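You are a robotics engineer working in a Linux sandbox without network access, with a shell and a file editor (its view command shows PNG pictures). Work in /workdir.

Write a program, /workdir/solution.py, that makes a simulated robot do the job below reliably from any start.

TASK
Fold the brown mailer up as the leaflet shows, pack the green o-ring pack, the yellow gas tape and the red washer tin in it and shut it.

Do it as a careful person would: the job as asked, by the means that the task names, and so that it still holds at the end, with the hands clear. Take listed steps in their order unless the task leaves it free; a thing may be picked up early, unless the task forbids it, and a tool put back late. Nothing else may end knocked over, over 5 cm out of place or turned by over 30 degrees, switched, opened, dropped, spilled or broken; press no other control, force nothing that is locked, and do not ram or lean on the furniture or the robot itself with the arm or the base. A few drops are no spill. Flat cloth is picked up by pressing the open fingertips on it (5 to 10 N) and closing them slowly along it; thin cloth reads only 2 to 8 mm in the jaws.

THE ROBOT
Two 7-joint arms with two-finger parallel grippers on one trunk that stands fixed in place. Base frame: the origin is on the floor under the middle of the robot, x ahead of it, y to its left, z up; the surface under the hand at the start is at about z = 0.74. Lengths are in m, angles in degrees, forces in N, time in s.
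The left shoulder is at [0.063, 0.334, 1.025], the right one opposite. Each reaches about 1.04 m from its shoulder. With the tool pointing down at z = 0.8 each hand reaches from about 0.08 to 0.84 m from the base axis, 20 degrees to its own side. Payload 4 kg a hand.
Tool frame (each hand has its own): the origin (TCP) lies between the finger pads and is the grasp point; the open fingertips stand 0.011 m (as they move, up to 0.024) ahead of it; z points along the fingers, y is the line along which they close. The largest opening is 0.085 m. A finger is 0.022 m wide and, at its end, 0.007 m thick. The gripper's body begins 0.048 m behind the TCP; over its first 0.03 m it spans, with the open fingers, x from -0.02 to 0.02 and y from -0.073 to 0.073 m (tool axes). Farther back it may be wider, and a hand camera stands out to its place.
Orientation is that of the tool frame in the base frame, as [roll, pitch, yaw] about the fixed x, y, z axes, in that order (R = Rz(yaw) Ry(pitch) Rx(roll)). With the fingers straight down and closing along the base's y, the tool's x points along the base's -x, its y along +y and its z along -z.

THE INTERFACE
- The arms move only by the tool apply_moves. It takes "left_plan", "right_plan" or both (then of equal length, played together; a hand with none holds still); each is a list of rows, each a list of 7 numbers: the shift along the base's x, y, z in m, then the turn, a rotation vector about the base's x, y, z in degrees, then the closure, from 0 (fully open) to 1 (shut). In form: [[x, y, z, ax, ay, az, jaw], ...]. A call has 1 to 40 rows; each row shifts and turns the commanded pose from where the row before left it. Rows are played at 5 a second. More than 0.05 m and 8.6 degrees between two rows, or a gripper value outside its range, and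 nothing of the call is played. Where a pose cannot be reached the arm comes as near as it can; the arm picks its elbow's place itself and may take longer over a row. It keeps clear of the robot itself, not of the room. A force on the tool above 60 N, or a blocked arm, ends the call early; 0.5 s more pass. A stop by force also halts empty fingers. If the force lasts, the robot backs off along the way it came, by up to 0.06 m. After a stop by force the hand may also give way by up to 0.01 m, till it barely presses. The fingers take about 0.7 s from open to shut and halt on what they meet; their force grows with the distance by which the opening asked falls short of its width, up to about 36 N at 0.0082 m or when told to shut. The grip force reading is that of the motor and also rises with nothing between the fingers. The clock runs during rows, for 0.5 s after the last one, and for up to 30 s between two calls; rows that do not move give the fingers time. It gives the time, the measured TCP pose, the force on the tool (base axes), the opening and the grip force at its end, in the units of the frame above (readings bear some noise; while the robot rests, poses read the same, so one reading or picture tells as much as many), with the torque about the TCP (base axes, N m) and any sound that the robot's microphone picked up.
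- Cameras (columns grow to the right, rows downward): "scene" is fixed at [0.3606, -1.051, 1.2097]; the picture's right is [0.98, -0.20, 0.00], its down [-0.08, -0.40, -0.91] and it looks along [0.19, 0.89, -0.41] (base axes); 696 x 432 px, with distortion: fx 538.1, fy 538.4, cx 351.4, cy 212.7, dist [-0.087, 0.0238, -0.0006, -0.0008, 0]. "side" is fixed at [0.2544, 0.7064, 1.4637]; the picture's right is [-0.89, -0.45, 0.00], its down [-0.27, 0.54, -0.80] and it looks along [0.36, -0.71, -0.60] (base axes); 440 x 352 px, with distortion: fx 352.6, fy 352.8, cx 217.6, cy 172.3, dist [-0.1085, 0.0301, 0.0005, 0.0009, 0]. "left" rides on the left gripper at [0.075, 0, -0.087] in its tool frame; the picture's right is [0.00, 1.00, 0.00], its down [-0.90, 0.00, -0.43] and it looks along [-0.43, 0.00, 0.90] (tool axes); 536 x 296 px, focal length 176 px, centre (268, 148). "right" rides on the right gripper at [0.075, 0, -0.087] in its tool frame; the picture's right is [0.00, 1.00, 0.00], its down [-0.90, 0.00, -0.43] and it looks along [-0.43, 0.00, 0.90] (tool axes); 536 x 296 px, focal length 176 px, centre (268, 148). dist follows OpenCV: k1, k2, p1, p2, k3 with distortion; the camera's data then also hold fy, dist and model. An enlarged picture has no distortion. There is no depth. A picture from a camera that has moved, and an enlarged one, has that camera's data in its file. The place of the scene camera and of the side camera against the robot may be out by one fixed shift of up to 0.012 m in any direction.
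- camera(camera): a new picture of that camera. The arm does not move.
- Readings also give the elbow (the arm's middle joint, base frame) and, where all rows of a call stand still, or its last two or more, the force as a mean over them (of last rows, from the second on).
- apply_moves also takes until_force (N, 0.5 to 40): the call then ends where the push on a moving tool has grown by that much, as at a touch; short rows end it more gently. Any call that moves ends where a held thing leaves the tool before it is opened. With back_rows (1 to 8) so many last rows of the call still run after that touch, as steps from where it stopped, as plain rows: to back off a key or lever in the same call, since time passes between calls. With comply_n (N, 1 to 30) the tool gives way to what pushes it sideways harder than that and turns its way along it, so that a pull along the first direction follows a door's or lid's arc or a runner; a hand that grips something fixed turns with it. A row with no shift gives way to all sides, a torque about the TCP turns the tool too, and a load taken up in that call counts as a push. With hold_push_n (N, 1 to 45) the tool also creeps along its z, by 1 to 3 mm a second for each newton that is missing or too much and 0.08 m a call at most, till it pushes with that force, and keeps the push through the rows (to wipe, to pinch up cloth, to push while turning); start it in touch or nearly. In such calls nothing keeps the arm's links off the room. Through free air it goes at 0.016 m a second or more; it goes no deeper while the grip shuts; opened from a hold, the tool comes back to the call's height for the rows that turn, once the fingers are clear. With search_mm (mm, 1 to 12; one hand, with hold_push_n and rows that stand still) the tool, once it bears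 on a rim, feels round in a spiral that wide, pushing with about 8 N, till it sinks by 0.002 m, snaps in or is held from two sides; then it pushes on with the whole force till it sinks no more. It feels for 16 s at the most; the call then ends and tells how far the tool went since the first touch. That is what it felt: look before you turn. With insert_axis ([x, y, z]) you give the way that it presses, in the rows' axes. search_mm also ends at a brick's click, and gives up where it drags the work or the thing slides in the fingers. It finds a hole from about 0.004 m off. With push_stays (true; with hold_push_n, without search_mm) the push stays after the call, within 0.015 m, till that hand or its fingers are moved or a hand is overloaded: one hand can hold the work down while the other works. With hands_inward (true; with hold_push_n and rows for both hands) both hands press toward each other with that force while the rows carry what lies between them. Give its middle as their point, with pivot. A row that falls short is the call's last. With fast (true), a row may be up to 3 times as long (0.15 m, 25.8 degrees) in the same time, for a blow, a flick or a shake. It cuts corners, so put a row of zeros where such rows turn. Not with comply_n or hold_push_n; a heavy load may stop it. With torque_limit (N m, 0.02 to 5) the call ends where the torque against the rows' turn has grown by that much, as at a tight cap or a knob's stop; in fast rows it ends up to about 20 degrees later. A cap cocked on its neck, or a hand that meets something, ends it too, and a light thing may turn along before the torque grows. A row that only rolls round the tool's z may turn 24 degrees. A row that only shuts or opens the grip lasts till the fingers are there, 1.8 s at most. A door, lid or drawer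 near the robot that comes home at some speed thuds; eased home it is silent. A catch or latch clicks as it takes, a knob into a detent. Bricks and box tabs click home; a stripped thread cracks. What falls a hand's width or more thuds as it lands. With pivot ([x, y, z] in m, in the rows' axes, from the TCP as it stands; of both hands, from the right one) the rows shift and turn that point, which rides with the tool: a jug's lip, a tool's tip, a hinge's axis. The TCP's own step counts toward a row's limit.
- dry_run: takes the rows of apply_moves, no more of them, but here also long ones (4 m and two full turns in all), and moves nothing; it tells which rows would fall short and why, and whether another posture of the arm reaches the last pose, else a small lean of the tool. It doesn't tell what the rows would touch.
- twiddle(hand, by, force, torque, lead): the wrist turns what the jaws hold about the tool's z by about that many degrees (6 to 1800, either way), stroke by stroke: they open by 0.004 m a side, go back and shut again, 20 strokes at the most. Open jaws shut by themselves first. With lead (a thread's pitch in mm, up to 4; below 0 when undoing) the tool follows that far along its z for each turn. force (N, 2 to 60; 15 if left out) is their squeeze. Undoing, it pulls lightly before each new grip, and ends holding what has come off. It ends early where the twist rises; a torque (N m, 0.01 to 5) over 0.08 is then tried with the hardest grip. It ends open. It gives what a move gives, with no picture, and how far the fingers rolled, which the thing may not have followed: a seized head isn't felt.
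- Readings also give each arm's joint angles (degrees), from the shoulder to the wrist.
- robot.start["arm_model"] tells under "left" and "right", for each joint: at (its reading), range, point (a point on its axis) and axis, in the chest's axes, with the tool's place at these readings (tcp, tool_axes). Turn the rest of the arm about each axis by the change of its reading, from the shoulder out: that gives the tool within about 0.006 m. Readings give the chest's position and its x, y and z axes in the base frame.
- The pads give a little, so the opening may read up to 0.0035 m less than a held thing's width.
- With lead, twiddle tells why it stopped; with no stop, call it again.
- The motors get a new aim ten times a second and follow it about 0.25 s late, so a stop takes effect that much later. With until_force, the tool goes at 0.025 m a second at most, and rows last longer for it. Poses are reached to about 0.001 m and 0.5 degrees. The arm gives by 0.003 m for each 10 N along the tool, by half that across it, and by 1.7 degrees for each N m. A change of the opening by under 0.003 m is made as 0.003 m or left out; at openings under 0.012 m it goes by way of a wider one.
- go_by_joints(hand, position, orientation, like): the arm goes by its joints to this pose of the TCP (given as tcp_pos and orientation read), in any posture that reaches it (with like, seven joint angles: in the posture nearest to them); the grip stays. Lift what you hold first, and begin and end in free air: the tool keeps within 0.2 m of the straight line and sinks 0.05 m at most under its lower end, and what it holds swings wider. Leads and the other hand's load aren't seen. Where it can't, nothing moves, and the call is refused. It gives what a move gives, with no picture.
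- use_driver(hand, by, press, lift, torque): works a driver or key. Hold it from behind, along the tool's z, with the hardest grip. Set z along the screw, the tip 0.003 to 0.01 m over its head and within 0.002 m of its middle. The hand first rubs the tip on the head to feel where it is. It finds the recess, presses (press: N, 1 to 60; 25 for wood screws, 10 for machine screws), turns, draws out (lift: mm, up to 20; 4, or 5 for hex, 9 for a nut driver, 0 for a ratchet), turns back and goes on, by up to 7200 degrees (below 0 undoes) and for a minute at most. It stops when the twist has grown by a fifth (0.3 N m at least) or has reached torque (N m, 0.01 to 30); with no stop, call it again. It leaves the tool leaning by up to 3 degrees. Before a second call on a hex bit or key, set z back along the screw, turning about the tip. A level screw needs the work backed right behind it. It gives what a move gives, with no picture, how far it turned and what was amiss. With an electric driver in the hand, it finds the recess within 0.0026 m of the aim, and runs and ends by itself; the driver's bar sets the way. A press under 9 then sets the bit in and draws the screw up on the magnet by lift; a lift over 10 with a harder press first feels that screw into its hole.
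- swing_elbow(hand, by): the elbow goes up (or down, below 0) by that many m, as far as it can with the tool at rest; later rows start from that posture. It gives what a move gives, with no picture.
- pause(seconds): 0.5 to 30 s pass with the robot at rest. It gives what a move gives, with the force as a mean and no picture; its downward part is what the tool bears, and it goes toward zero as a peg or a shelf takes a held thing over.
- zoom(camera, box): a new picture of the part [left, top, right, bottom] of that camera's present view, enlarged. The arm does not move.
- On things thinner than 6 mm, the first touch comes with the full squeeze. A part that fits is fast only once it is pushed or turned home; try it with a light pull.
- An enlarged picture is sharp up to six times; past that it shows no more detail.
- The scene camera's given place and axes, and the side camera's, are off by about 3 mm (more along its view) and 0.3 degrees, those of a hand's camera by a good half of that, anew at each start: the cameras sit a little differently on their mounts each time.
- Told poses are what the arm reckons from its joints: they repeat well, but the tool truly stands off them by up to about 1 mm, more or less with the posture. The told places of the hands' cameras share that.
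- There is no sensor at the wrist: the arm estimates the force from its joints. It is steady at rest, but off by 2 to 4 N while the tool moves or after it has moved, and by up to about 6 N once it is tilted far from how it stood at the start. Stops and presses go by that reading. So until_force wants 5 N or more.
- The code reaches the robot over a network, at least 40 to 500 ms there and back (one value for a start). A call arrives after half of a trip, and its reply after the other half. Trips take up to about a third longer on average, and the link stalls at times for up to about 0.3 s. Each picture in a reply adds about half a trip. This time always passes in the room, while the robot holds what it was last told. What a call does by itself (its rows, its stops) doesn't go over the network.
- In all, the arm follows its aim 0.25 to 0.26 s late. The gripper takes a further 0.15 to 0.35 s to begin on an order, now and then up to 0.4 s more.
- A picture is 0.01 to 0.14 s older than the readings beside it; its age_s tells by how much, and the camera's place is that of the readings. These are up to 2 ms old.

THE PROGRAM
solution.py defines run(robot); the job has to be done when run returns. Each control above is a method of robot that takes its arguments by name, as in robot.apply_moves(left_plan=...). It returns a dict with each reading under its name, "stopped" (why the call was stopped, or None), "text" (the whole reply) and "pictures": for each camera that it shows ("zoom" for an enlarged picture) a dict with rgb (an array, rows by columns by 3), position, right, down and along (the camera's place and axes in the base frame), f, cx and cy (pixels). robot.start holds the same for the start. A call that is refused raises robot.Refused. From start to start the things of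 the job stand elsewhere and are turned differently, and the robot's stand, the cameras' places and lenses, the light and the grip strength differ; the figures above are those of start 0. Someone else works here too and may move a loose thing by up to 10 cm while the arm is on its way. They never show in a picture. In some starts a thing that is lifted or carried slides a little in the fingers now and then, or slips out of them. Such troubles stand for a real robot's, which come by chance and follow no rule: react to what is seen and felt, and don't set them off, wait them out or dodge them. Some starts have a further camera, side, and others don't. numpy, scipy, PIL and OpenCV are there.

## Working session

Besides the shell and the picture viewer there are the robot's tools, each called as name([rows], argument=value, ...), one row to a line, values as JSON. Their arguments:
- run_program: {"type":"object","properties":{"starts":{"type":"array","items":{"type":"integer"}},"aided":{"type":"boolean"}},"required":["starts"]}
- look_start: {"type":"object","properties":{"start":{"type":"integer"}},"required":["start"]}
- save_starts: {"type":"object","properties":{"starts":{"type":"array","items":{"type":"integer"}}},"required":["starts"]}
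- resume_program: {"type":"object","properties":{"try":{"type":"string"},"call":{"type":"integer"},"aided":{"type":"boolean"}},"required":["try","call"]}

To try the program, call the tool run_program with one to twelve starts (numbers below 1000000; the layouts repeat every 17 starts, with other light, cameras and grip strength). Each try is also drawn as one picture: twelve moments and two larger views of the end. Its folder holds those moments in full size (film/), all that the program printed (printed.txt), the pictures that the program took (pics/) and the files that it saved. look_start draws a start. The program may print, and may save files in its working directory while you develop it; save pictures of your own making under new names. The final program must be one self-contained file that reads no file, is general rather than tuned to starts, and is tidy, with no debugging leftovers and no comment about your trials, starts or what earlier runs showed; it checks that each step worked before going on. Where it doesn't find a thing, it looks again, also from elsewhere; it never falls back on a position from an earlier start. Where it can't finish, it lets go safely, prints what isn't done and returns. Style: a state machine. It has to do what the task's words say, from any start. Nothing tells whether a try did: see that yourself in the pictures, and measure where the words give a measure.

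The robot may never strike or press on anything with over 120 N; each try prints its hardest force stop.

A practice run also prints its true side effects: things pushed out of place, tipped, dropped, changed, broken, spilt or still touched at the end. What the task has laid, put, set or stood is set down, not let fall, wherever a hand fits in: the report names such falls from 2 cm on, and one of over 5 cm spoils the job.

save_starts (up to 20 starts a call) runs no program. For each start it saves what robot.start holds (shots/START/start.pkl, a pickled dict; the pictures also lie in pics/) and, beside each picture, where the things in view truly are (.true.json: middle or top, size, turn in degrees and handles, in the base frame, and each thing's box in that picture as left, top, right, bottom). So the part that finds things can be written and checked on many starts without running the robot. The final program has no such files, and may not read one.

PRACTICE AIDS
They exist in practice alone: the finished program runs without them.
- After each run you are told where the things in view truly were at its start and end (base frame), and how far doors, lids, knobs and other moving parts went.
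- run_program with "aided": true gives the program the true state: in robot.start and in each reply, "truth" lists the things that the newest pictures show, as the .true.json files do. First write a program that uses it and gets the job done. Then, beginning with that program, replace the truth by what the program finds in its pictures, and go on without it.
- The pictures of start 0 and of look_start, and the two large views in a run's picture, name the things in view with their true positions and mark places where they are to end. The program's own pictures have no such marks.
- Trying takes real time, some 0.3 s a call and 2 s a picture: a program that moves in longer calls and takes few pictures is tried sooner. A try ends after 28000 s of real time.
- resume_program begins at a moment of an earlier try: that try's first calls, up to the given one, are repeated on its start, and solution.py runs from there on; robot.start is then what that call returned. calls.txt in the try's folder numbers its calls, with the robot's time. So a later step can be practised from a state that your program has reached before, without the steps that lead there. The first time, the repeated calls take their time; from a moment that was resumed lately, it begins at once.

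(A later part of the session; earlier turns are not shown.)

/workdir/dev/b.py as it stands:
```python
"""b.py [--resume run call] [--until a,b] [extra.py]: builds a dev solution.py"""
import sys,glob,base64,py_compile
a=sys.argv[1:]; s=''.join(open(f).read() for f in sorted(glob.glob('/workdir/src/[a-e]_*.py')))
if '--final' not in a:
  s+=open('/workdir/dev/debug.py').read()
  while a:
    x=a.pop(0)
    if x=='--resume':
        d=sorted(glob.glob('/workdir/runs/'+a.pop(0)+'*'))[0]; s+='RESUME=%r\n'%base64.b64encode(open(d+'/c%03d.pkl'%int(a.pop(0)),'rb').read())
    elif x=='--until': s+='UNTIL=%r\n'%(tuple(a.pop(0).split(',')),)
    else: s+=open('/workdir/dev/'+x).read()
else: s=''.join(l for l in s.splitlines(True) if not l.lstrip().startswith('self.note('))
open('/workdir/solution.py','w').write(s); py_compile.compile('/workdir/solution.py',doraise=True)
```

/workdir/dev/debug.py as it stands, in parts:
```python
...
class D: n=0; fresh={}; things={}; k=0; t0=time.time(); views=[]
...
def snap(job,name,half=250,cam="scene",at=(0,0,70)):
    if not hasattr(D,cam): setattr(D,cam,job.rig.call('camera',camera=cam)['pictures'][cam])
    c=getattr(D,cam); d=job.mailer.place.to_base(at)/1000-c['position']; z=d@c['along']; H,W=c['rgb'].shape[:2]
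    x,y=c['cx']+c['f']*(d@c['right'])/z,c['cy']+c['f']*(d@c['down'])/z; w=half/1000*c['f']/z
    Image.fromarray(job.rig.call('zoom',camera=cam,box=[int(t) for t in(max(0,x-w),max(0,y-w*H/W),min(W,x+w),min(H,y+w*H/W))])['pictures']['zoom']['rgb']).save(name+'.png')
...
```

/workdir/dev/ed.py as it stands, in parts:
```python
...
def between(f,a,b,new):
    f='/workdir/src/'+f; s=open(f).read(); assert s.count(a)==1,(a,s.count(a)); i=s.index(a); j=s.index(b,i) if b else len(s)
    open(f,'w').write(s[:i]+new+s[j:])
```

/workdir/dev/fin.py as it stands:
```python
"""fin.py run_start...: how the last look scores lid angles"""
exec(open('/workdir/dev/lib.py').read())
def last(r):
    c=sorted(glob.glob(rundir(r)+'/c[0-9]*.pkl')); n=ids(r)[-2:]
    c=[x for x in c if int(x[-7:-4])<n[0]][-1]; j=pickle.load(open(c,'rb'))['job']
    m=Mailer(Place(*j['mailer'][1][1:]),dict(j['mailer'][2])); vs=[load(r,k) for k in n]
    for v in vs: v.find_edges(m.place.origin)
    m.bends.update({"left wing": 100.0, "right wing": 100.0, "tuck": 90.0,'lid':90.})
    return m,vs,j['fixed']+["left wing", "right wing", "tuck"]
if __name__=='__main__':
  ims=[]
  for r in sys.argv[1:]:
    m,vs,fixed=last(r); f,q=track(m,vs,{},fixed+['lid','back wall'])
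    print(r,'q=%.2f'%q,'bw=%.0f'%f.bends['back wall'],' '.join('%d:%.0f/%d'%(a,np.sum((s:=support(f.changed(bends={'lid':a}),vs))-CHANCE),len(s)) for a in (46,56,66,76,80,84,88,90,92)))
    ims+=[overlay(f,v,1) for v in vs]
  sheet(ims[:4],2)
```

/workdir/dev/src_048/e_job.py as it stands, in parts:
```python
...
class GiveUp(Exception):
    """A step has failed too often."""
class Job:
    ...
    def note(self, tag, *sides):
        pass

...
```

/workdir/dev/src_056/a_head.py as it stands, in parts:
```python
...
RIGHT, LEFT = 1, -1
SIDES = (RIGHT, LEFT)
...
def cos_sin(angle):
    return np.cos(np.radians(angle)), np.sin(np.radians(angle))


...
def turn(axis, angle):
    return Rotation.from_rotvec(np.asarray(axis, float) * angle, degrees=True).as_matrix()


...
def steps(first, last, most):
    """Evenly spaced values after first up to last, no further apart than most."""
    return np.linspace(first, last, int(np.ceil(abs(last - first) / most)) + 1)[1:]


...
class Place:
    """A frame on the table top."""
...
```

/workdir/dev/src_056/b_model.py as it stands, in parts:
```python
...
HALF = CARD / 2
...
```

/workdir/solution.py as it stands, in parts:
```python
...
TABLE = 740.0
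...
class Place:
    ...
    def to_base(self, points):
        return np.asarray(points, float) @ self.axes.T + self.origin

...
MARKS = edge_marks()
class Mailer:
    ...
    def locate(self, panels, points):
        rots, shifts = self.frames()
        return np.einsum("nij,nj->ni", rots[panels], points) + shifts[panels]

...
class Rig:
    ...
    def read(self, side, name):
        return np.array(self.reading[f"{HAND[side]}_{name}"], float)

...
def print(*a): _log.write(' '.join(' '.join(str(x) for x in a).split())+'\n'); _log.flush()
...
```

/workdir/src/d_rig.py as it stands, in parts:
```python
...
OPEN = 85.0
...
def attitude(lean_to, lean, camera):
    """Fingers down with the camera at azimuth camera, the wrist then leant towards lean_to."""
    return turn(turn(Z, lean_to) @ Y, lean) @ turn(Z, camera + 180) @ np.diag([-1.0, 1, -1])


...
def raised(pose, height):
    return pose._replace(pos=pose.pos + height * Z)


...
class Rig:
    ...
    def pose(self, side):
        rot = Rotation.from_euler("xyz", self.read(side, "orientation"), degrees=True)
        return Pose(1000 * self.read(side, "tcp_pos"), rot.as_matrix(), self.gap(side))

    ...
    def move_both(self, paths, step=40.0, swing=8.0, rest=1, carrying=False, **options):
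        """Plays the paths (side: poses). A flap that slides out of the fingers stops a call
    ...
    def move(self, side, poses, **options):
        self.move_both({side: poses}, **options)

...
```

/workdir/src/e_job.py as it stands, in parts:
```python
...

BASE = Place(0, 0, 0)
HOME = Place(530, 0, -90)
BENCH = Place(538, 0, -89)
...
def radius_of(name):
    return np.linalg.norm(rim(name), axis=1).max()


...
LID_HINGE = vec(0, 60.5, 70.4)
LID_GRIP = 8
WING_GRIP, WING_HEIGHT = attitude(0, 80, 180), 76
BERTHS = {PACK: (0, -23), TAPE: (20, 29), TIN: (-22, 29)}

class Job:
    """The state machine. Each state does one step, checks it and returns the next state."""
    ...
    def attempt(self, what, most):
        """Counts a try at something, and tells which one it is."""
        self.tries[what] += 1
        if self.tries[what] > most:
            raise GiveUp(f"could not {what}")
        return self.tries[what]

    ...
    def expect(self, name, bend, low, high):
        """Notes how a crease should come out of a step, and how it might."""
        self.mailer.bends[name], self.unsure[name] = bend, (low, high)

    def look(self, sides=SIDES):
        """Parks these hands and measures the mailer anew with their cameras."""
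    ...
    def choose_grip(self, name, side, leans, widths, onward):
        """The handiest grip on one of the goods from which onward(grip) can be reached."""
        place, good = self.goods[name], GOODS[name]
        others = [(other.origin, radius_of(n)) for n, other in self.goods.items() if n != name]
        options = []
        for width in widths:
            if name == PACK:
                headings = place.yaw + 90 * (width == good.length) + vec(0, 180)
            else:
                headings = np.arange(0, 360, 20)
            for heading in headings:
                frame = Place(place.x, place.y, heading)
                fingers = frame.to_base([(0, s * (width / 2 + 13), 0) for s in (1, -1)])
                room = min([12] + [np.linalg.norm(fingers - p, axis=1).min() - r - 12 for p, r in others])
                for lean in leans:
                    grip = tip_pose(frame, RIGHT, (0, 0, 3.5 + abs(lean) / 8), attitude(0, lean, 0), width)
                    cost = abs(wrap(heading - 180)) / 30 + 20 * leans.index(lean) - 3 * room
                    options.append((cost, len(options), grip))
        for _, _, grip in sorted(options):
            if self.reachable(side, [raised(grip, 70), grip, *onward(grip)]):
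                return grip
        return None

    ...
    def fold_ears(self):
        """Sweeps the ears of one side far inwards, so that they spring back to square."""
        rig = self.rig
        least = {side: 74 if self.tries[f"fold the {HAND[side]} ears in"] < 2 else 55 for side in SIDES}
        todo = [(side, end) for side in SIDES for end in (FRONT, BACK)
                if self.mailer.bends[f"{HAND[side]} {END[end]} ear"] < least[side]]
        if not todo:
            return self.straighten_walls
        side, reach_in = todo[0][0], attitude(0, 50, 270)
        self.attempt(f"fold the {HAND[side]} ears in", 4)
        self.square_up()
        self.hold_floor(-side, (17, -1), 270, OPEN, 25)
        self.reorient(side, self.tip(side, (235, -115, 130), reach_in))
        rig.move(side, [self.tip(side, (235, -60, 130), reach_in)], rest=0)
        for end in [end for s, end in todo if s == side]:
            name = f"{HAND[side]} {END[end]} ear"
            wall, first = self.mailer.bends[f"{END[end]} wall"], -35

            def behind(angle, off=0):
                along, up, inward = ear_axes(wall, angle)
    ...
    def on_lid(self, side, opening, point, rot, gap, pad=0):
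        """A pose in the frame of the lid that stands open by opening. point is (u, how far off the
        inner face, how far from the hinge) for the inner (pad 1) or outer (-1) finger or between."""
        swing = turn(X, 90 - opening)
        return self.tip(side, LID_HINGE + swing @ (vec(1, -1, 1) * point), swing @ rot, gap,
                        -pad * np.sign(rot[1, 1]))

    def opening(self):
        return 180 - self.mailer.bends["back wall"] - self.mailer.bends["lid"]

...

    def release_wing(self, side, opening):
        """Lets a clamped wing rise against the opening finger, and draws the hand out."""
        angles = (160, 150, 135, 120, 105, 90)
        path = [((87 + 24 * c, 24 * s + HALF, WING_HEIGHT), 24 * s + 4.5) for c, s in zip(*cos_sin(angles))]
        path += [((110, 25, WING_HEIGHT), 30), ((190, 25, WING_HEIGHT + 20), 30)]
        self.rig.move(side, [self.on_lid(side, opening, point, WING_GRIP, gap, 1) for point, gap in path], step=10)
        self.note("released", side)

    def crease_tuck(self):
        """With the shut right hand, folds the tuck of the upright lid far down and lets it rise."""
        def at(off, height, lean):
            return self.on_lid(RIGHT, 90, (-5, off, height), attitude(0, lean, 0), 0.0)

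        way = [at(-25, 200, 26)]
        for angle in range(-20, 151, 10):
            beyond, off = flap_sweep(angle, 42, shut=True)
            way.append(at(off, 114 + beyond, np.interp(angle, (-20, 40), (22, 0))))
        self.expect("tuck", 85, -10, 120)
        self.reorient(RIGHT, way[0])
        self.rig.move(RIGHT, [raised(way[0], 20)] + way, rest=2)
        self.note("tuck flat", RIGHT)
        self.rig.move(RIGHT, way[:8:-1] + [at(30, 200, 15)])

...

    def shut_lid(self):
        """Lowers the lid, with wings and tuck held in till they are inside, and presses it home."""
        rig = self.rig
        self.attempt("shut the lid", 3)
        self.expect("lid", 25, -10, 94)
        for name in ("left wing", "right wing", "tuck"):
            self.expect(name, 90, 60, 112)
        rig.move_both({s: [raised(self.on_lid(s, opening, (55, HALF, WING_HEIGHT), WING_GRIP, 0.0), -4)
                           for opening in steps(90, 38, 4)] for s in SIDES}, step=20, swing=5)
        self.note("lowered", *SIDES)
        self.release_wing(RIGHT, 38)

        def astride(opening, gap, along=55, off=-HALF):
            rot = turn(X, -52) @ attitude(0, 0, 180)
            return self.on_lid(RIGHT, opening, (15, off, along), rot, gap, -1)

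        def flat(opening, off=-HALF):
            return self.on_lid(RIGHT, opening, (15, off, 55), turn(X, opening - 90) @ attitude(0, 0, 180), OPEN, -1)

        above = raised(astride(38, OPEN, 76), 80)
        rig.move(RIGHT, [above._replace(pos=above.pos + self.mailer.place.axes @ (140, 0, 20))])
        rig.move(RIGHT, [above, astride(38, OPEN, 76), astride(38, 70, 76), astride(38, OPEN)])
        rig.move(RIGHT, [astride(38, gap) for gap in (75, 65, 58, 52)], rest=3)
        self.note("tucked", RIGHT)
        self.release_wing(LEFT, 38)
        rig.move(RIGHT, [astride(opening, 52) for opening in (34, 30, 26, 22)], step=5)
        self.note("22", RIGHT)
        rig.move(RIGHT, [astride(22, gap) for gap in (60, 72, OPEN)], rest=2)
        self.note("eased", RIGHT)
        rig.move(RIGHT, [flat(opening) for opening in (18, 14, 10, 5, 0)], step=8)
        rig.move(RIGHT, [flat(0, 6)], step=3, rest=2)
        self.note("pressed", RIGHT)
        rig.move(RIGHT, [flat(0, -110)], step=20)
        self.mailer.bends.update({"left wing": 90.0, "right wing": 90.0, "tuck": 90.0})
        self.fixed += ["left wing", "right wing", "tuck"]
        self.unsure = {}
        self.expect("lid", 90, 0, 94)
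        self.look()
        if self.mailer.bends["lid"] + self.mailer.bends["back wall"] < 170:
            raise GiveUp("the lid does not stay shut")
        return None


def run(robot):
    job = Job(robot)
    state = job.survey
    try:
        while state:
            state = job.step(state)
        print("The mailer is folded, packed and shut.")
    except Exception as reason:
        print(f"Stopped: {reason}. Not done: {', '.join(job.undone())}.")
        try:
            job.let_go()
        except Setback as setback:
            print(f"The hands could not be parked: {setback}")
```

View /tmp/v.png

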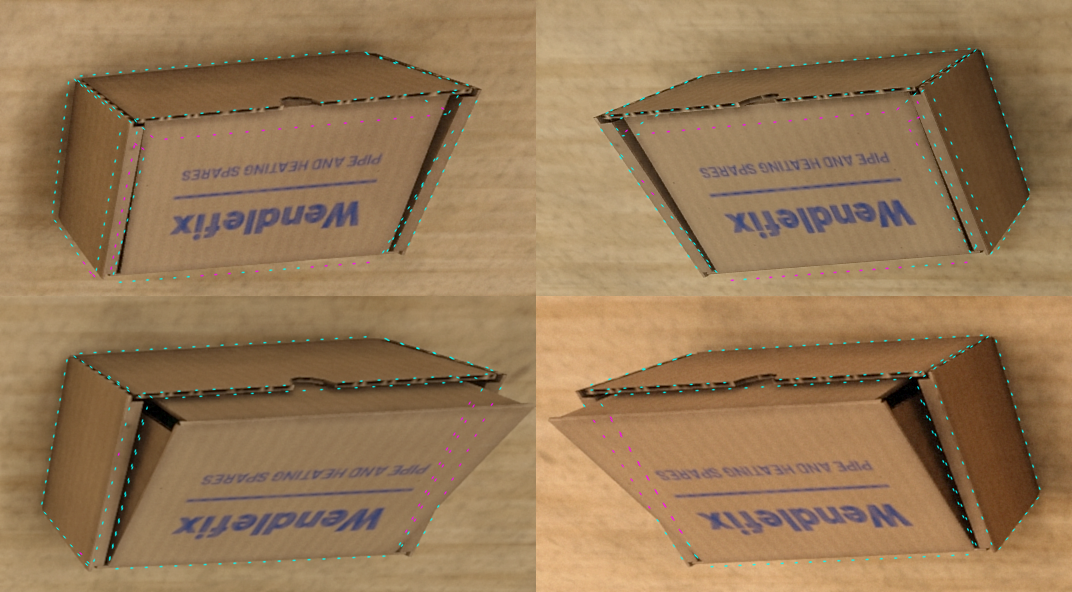

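```bash
cd /workdir; python3 - <<'E'
import sys; sys.path.insert(0,'dev'); from ed import *
between('e_job.py','    def release_wing(self','    def crease_tuck','''    def release_wing(self, side, opening):
        """Lets a clamped wing rise against the opening finger, and draws the hand out."""
        angles = (160, 150, 135, 120, 105, 90)
        path = [((87 + 21 * c, 21 * s + HALF, WING_HEIGHT), 21 * s + 4.5) for c, s in zip(*cos_sin(angles))]
        path += [((110, 22, WING_HEIGHT), 27), ((190, 22, WING_HEIGHT + 20), 27)]
        self.rig.move(side, [self.on_lid(side, opening, point, WING_GRIP, gap, 1) for point, gap in path], step=10)
        self.note("released", side)

''')
between('e_job.py','    def shut_lid(self):','\n\ndef run(robot)','''    def shut_lid(self):
        """Lowers the lid, with the tuck held in till it is behind the front wall, and presses it home."""
        rig = self.rig

        def clamp(side, opening):
            return raised(self.on_lid(side, opening, (55, HALF, WING_HEIGHT), WING_GRIP, 0.0), -4)

        def astride(opening, gap, along=55):
            return self.on_lid(RIGHT, opening, (15, -HALF, along), turn(X, -52) @ attitude(0, 0, 180), gap, -1)

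        def flat(opening, off=-HALF):
            return self.on_lid(RIGHT, opening, (15, off, 55), turn(X, opening - 90) @ attitude(0, 0, 180), OPEN, -1)

        self.attempt("shut the lid", 3)
        self.expect("lid", 25, -10, 94)
        for name in FLAPS:
            self.expect(name, 90, 60, 112)
        rig.move_both({s: [clamp(s, opening) for opening in steps(90, 38, 4)] for s in SIDES}, step=20, swing=5)
        self.note("lowered", *SIDES)
        self.release_wing(RIGHT, 38)
        above = raised(astride(38, OPEN, 76), 80)
        rig.move(RIGHT, [above._replace(pos=above.pos + self.mailer.place.axes @ (140, 0, 20))])
        rig.move(RIGHT, [above, astride(38, OPEN, 76), astride(38, 70, 76), astride(38, OPEN)])
        rig.move(RIGHT, [astride(38, gap) for gap in (75, 65, 58, 52)], rest=3)
        self.note("tucked", RIGHT)
        rig.move_both({RIGHT: [astride(opening, 52) for opening in steps(38, 28, 2)],
                       LEFT: [clamp(LEFT, opening) for opening in steps(38, 28, 2)]}, rest=2)
        self.note("inside", *SIDES)
        self.release_wing(LEFT, 28)
        rig.move(RIGHT, [astride(25, 52), astride(22, 52)] + [astride(22, gap) for gap in (60, 72, OPEN)], rest=2)
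        self.note("eased", RIGHT)
        rig.move(RIGHT, [flat(opening) for opening in (18, 14, 10, 5)], step=8, rest=2)
        rig.move(RIGHT, [flat(0, 16)], step=2, until_force=15)
        self.note(f"pressed {rig.pose(RIGHT).pos[2] - flat(0).pos[2]:.1f}", RIGHT)
        proud = rig.pose(RIGHT).pos[2] - flat(0).pos[2]
        rig.move(RIGHT, [flat(0, -110)], step=20)
        self.mailer.bends.update({"left wing": 101.0, "right wing": 101.0, "tuck": 90.0})
        self.fixed += FLAPS
        self.unsure = {}
        self.expect("lid", 90, 30, 94)
        self.look()
        if proud > 2 or self.opening() > 8:
            raise GiveUp("the lid does not stay shut")
        return None
''')
sub('e_job.py','''LID_GRIP = 8
''','''LID_GRIP = 8
FLAPS = ["left wing", "right wing", "tuck"]
''')
sub('e_job.py','''        if not todo:
            return self.pack
        side = todo[0]
''','''        if not todo:
            self.mailer.bends.update({"front wall": 90.0, "back wall": 90.0})
            self.fixed += ["front wall", "back wall"]
            return self.pack
        side = todo[0]
''')
E
sed -i "s/m.bends.update({\"left wing\": 100.0,/m.bends.update({'back wall':90.,'front wall':90.,\"left wing\": 100.0,/; s/f,q=track(m,vs,{},fixed+\['lid','back wall'\])/f,q=track(m,vs,{'lid':(30,94)},fixed+['front wall','back wall']); print('lid %.0f'%f.bends['lid'],end=' ')/" dev/fin.py
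python3 dev/fin.py 058_start9 057_start10 058_start15 058_start8 058_start13 058_start14 058_start16 057_start2 057_start3 057_start4 057_start5 057_start11 | cut -c1-60; grep -n "lid" dev/reach2.py | head
```

```text
lid 88 058_start9 q=0.89 bw=90 46:139/419 56:113/384 66:117/
lid 78 057_start10 q=0.93 bw=90 46:162/395 56:119/348 66:111
lid 50 058_start15 q=0.84 bw=90 46:141/404 56:123/360 66:104
lid 90 058_start8 q=0.83 bw=90 46:126/420 56:101/383 66:106/
lid 91 058_start13 q=0.89 bw=90 46:144/406 56:114/364 66:131
lid 93 058_start14 q=0.85 bw=90 46:123/418 56:117/386 66:116
lid 94 058_start16 q=0.95 bw=90 46:159/399 56:117/352 66:133
lid 93 057_start2 q=0.97 bw=90 46:152/407 56:133/362 66:137/
lid 90 057_start3 q=0.92 bw=90 46:139/405 56:119/362 66:128/
lid 87 057_start4 q=0.85 bw=90 46:148/423 56:121/388 66:133/
lid 91 057_start5 q=0.84 bw=90 46:131/419 56:110/381 66:116/
lid 90 057_start11 q=0.86 bw=90 46:139/420 56:108/379 66:117
```

```bash
cd /workdir; cat dev/reach2.py | cut -c1-220; timeout 500 python3 dev/reach2.py lid 2>&1 | tail -20 | cut -c1-200
```

```text
"""margin of the wrist against the elbow's folding limit, per source line"""
src=open('/workdir/dev/reach.py').read().split("if __name__")[0]; exec(src)
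a=Dry().arms[RIGHT]; q=a.zero.copy(); q[3]=a.high[3]+2; tcp,rot,P,_=a.forward(q); W=(P[5]-tcp)@rot; DMIN=np.linalg.norm(P[5]-P[1]); print(W,DMIN,a.low,a.high)
q[3]=a.low[3]-2; P=a.forward(q)[2]; DMAX=np.linalg.norm(P[5]-P[1]); print(DMAX)
def mb(s,paths,**o):
    for k,rows in s.interpolate(paths,30,15).items():
        ds=[np.linalg.norm(p.pos+W[2]*p.rot[:,2]-s.arms[k].points[1]) for p in rows]; d=min(ds)-DMIN; far=DMAX-max(ds)
        f=[x for x in traceback.extract_stack() if x.filename=='<string>' and x.name not in('move','move_both','grip','hover')][-1]
        key=(f.name[:8],f.lineno-OFF,HAND[k][0])
        if d<15: s.bad[key]=min(s.bad.get(key,99),round(d))
        if far<15: s.bad[key+('far',)]=min(s.bad.get(key+('far',),99),round(far))
        s.aim[k]=rows[-1]
Dry.move_both=mb; Job.reorient=lambda j,side,pose,flipped=False: j.rig.move(side,[pose._replace(pos=PARK[side].pos)])
for name in sys.argv[1:]:
    for d in [(0,0,0),(-12,0,0),(0,0,-5),(0,0,8),(0,-30,0),(0,30,0),(30,0,0),(40,20,5),(40,20,-5),(40,-20,0)]:
        print(name,d,run_one(name,HOME.moved(*d)),flush=True)
[   0.11   -0.1  -309.5 ] 247.29630170499934 [-173. -124. -173.    4. -173. -115. -173.] [173. 124. 173. 143. 173. 115. 173.]
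735.0563168877528
lid (0, 0, 0) {}
lid (-12, 0, 0) {}
lid (0, 0, -5) {}
lid (0, 0, 8) {}
lid (0, -30, 0) {}
lid (0, 30, 0) {}
lid (30, 0, 0) {}
lid (40, 20, 5) {}
lid (40, 20, -5) {}
lid (40, -20, 0) {}
```

```bash
cd /workdir; cat > dev/f2.py <<'E'
_note=Job.note
def note2(self,tag,*sides):
    _note(self,tag,*sides)
    if tag.split()[0] in('inside','released','eased'):
        D.sn=getattr(D,'sn',0)+1; snap(self,'s%d'%D.sn,170,cam='side' if 'side' in self.rig.robot.start['pictures'] or globals().get('SIDE') else 'scene')
Job.note=note2
E
ls runs/058_start15/pics | head -5; python3 dev/b.py --resume 058_start15 573
```

```text
000_left.json
000_left.png
000_right.json
000_right.png
000_scene.json
```

resume_program(try="058_start15", call=573, aided=true)

```text
start 15: the program ran to its end; ended at 1608 s after 22 calls; force stops 0; side effects: none; picture: runs/059_start15/film.png
truly, at the start (base frame, m): brown mailer middle [0.565, 0.131, 0.741], turned 126.0 degrees; green o-ring pack middle [0.529, -0.301, 0.748], turned -154.0 degrees; brown mailer inside top [0.562, 0.128, 0.743], turned 126.0 degrees; yellow gas tape middle [0.684, -0.218, 0.748], turned -45.0 degrees; red washer tin middle [0.616, 0.371, 0.748], turned -81.0 degrees; brown mailer right wall top middle [0.464, 0.268, 0.741], turned to 0.0 degrees (shut 90.0, open 0.0); brown mailer right outer wall middle [0.486, 0.238, 0.741], turned to -0.0 degrees (shut 90.0, open 0.0); brown mailer right inner wall middle [0.442, 0.298, 0.741], turned to 0.0 degrees (shut 90.0, open 0.0); brown mailer left lid wing middle [0.483, -0.07, 0.741], turned to 0.0 degrees (shut 90.0, open 0.0); brown mailer right front ear middle [0.568, 0.283, 0.741], turned to -0.0 degrees (shut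 90.0, open 0.0); brown mailer right back ear middle [0.419, 0.174, 0.741], turned to 0.0 degrees (shut 90.0, open 0.0); brown mailer left back ear middle [0.563, -0.022, 0.741], turned to 0.0 degrees (shut 90.0, open 0.0); brown mailer front wall middle [0.64, 0.186, 0.741], turned to 0.0 degrees (shut 90.0, open 0.0); brown mailer back wall middle [0.49, 0.075, 0.741], turned to -0.0 degrees (shut 90.0, open 0.0); brown mailer right lid wing middle [0.349, 0.111, 0.741], turned to 0.0 degrees (shut 90.0, open 0.0); brown mailer tuck flap middle [0.345, -0.032, 0.741], turned to -0.0 degrees (shut 90.0, open 0.0)
truly, at the end (base frame, m): brown mailer middle [0.561, 0.004, 0.741], turned -86.0 degrees; green o-ring pack middle [0.541, 0.004, 0.751], turned -86.0 degrees; brown mailer inside top [0.565, 0.004, 0.743], turned -86.0 degrees; yellow gas tape middle [0.593, -0.04, 0.751], turned -41.0 degrees; red washer tin middle [0.59, 0.028, 0.751], turned -78.0 degrees; brown mailer left wall top middle [0.555, 0.099, 0.81], turned to 90.8 degrees (shut 90.0, open 0.0); brown mailer right wall top middle [0.567, -0.091, 0.81], turned to 91.0 degrees (shut 90.0, open 0.0); brown mailer left front ear middle [0.522, 0.097, 0.775], turned to 89.5 degrees (shut 90.0, open 0.0); brown mailer right front ear middle [0.534, -0.093, 0.775], turned to 89.5 degrees (shut 90.0, open 0.0); brown mailer left outer wall middle [0.555, 0.102, 0.776], turned to 89.6 degrees (shut 90.0, open 0.0); brown mailer left inner wall middle [0.556, 0.095, 0.776], turned to 88.6 degrees (shut 90.0, open 0.0); brown mailer left lid wing middle [0.557, 0.085, 0.783], turned to 103.2 degrees (shut 90.0, open 0.0); brown mailer right outer wall middle [0.567, -0.095, 0.776], turned to 89.6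 degrees (shut 90.0, open 0.0); brown mailer right inner wall middle [0.567, -0.088, 0.776], turned to 88.4 degrees (shut 90.0, open 0.0); brown mailer right lid wing middle [0.567, -0.078, 0.783], turned to 100.4 degrees (shut 90.0, open 0.0); brown mailer left back ear middle [0.587, 0.101, 0.774], turned to 89.5 degrees (shut 90.0, open 0.0)
truly, parts that move: brown mailer right wall top turns from 90 (shut) to 0 (open) degrees: 0 at the start, 0 to 98.2 on the way, 91 at the end; brown mailer right outer wall turns from 90 (shut) to 0 (open) degrees: -0 at the start, -0 to 90.4 on the way, 89.6 at the end; brown mailer right inner wall turns from 90 (shut) to 0 (open) degrees: 0 at the start, 0 to 104.7 on the way, 88.4 at the end; brown mailer left lid wing turns from 90 (shut) to 0 (open) degrees: 0 at the start, 0 to 172 on the way, 103.2 at the end; brown mailer right front ear turns from 90 (shut) to 0 (open) degrees: -0 at the start, -63.9 to 164.7 on the way, 89.5 at the end; brown mailer right back ear turns from 90 (shut) to 0 (open) degrees: 0 at the start, -66.3 to 165 on the way, 89.5 at the end; brown mailer left back ear turns from 90 (shut) to 0 (open) degrees: 0 at the start, -65.7 to 164.5 on the way, 89.5 at the end; brown mailer front wall turns from 90 (shut) to 0 (open) degrees: 0 at the start, 0 to 158.5 on the way, 89.2 at the end
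```

```bash
cd /workdir; cat runs/059_start15/log.txt | cut -c1-220
```

```text
#576 lowered R lag=[0.6 0.4 3.1] F=[ 2 -5 5] g=7.1 L lag=[-1. -0.7 3.1] F=[-1 -1 4] g=7.7 err=[-2.2 -1.5 -0.4] lid=51 rfe=90 ro=90 rt=91 ri=88 rw=172 lfe=90 lo=90 lt=91 li=88 lw=172 pv=-17
#577 released R lag=[0.3 0.4 0.6] F=[ 1 -4 1] g=26.0 fw=90 bw=91 tuck=76 lbe=90 pv=-17
#580 tucked R lag=[-0.2 -2.5 0.9] F=[ 1 -6 2] g=54.4 err=[-3.7 -1.9 -1.1] tuck=115 rw=100 pv=-17
#581 inside R lag=[-0.6 -1.5 0.7] F=[-2 -5 2] g=54.1 L lag=[-1.6 2.1 3.5] F=[3 4 4] g=7.7 err=[-5.4 -1.9 -1.3] lid=60 pv=-18
#582 apply_moves ['stopped in row 4 (right hand): the held thing left the tool; the commanded pose is now the measured one']
#583 released L lag=[-0.9 0.3 -0.7] F=[ 5 2 -1] g=25.2 err=[-12.5 -6.7 -2.1] lid=62 tuck=106 lw=103 pv=-20
#584 eased R lag=[-2. 0.2 2.7] F=[-2 -1 3] g=85.2 err=[-9.9 -4.8 -1.2] lid=66 pv=-20
#586 pressed -6.2 R lag=[-1.1 4.8 11.2] F=[ 2 1 13] g=86.4 err=[-8.5 -4.5 -1. ] lid=91 tuck=88 rbe=90 pv=-20
#595 look 0.91 at=[32. 3. 3.] err=[ 0.9 -1.1 -0.2] lid=88/? pv=-20
#595 shut_lid -> END t=1608 at=[32. 3. 3.] err=[ 0.9 -1.1 -0.2] pv=-20 true:gre[ -1. -20. 11.] yel[46. 29. 11.] red[-22. 30. 11.]
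```

```bash
cd /workdir; python3 - <<'E'
import sys; sys.path.insert(0,'dev'); from ed import *
sub('e_job.py','''        others = [(other.origin, radius_of(n)) for n, other in self.goods.items() if n != name]
        options = []
''','''        others = [(other.origin, radius_of(n)) for n, other in self.goods.items() if n != name]
        edges = self.mailer.locate(MARKS.panel, MARKS.point)
        walls = edges[edges[:, 2] > TABLE + 30, None, :2]
        options = []
''')
sub('e_job.py','''                room = min([12] + [np.linalg.norm(fingers - p, axis=1).min() - r - 12 for p, r in others])
''','''                hand = frame.to_base([(0, 73, 0), (0, 40, 0), (0, -40, 0), (0, -73, 0), (60, 0, 0), (100, 0, 0)])
                room = min(np.linalg.norm(walls - hand[:, :2], axis=2).min(initial=32) - 20,
                           *(np.linalg.norm(fingers - p, axis=1).min() - r - 12 for p, r in others))
''')
sub('e_job.py','if proud > 2 or','if proud > 1 or')
E
python3 dev/b.py --final; awk 'length>112 {print FILENAME": "FNR": "length}' solution.py | wc -l; awk 'length>118 {print FNR": "length}' solution.py; python3 -m pyflakes solution.py 2>&1 | head; cp solution.py dev/final_a.py; python3 - <<'E'
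import ast,re
s=open('/workdir/solution.py').read(); t=ast.parse(s)
names=[n.name for n in ast.walk(t) if isinstance(n,(ast.FunctionDef,ast.ClassDef))]+[x.id for n in t.body if isinstance(n,ast.Assign) for tt in n.targets for x in ast.walk(tt) if isinstance(x,ast.Name)]
print([n for n in set(names) if len(re.findall(r'\b'+n+r'\b',s))<2])
E
timeout 300 python3 dev/g1.py 2>&1 | tail -3 | cut -c1-200
```

```text
4
python3.13: No module named pyflakes
['run', 'BASE']
           ~~~~~~~~~~~~~^^^^^^^^^^^^^^^^^^^^^^^^^^^^^^^^^^^^^^^^^^^^^^^^^^^^^^^^^^^^^^^^^
  File "<string>", line 1166, in choose_grip
TypeError: 'numpy.float64' object is not iterable
```

```bash
cd /workdir; python3 - <<'E'
import sys; sys.path.insert(0,'dev'); from ed import *
sub('e_job.py','''                room = min(np.linalg.norm(walls - hand[:, :2], axis=2).min(initial=32) - 20,
                           *(np.linalg.norm(fingers - p, axis=1).min() - r - 12 for p, r in others))
''','''                room = min([np.linalg.norm(walls - hand[:, :2], axis=2).min(initial=32) - 20]
                           + [np.linalg.norm(fingers - p, axis=1).min() - r - 12 for p, r in others])
''')
sub('e_job.py','BASE = Place(0, 0, 0)\n','')
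E
grep -n "BASE" dev/debug.py dev/reach*.py; timeout 300 python3 dev/g1.py 2>&1 | tail -2 | cut -c1-200; python3 dev/b.py
```

```text
   [522.   -2.4 852.2] [  69.64   74.21   93.21   77.84  -75.16   96.32 -169.53] 0.0
   [522.   -2.4 762.2] [  69.87   80.21   86.22   81.49  -79.74   87.77 -167.9 ] 0.0
```

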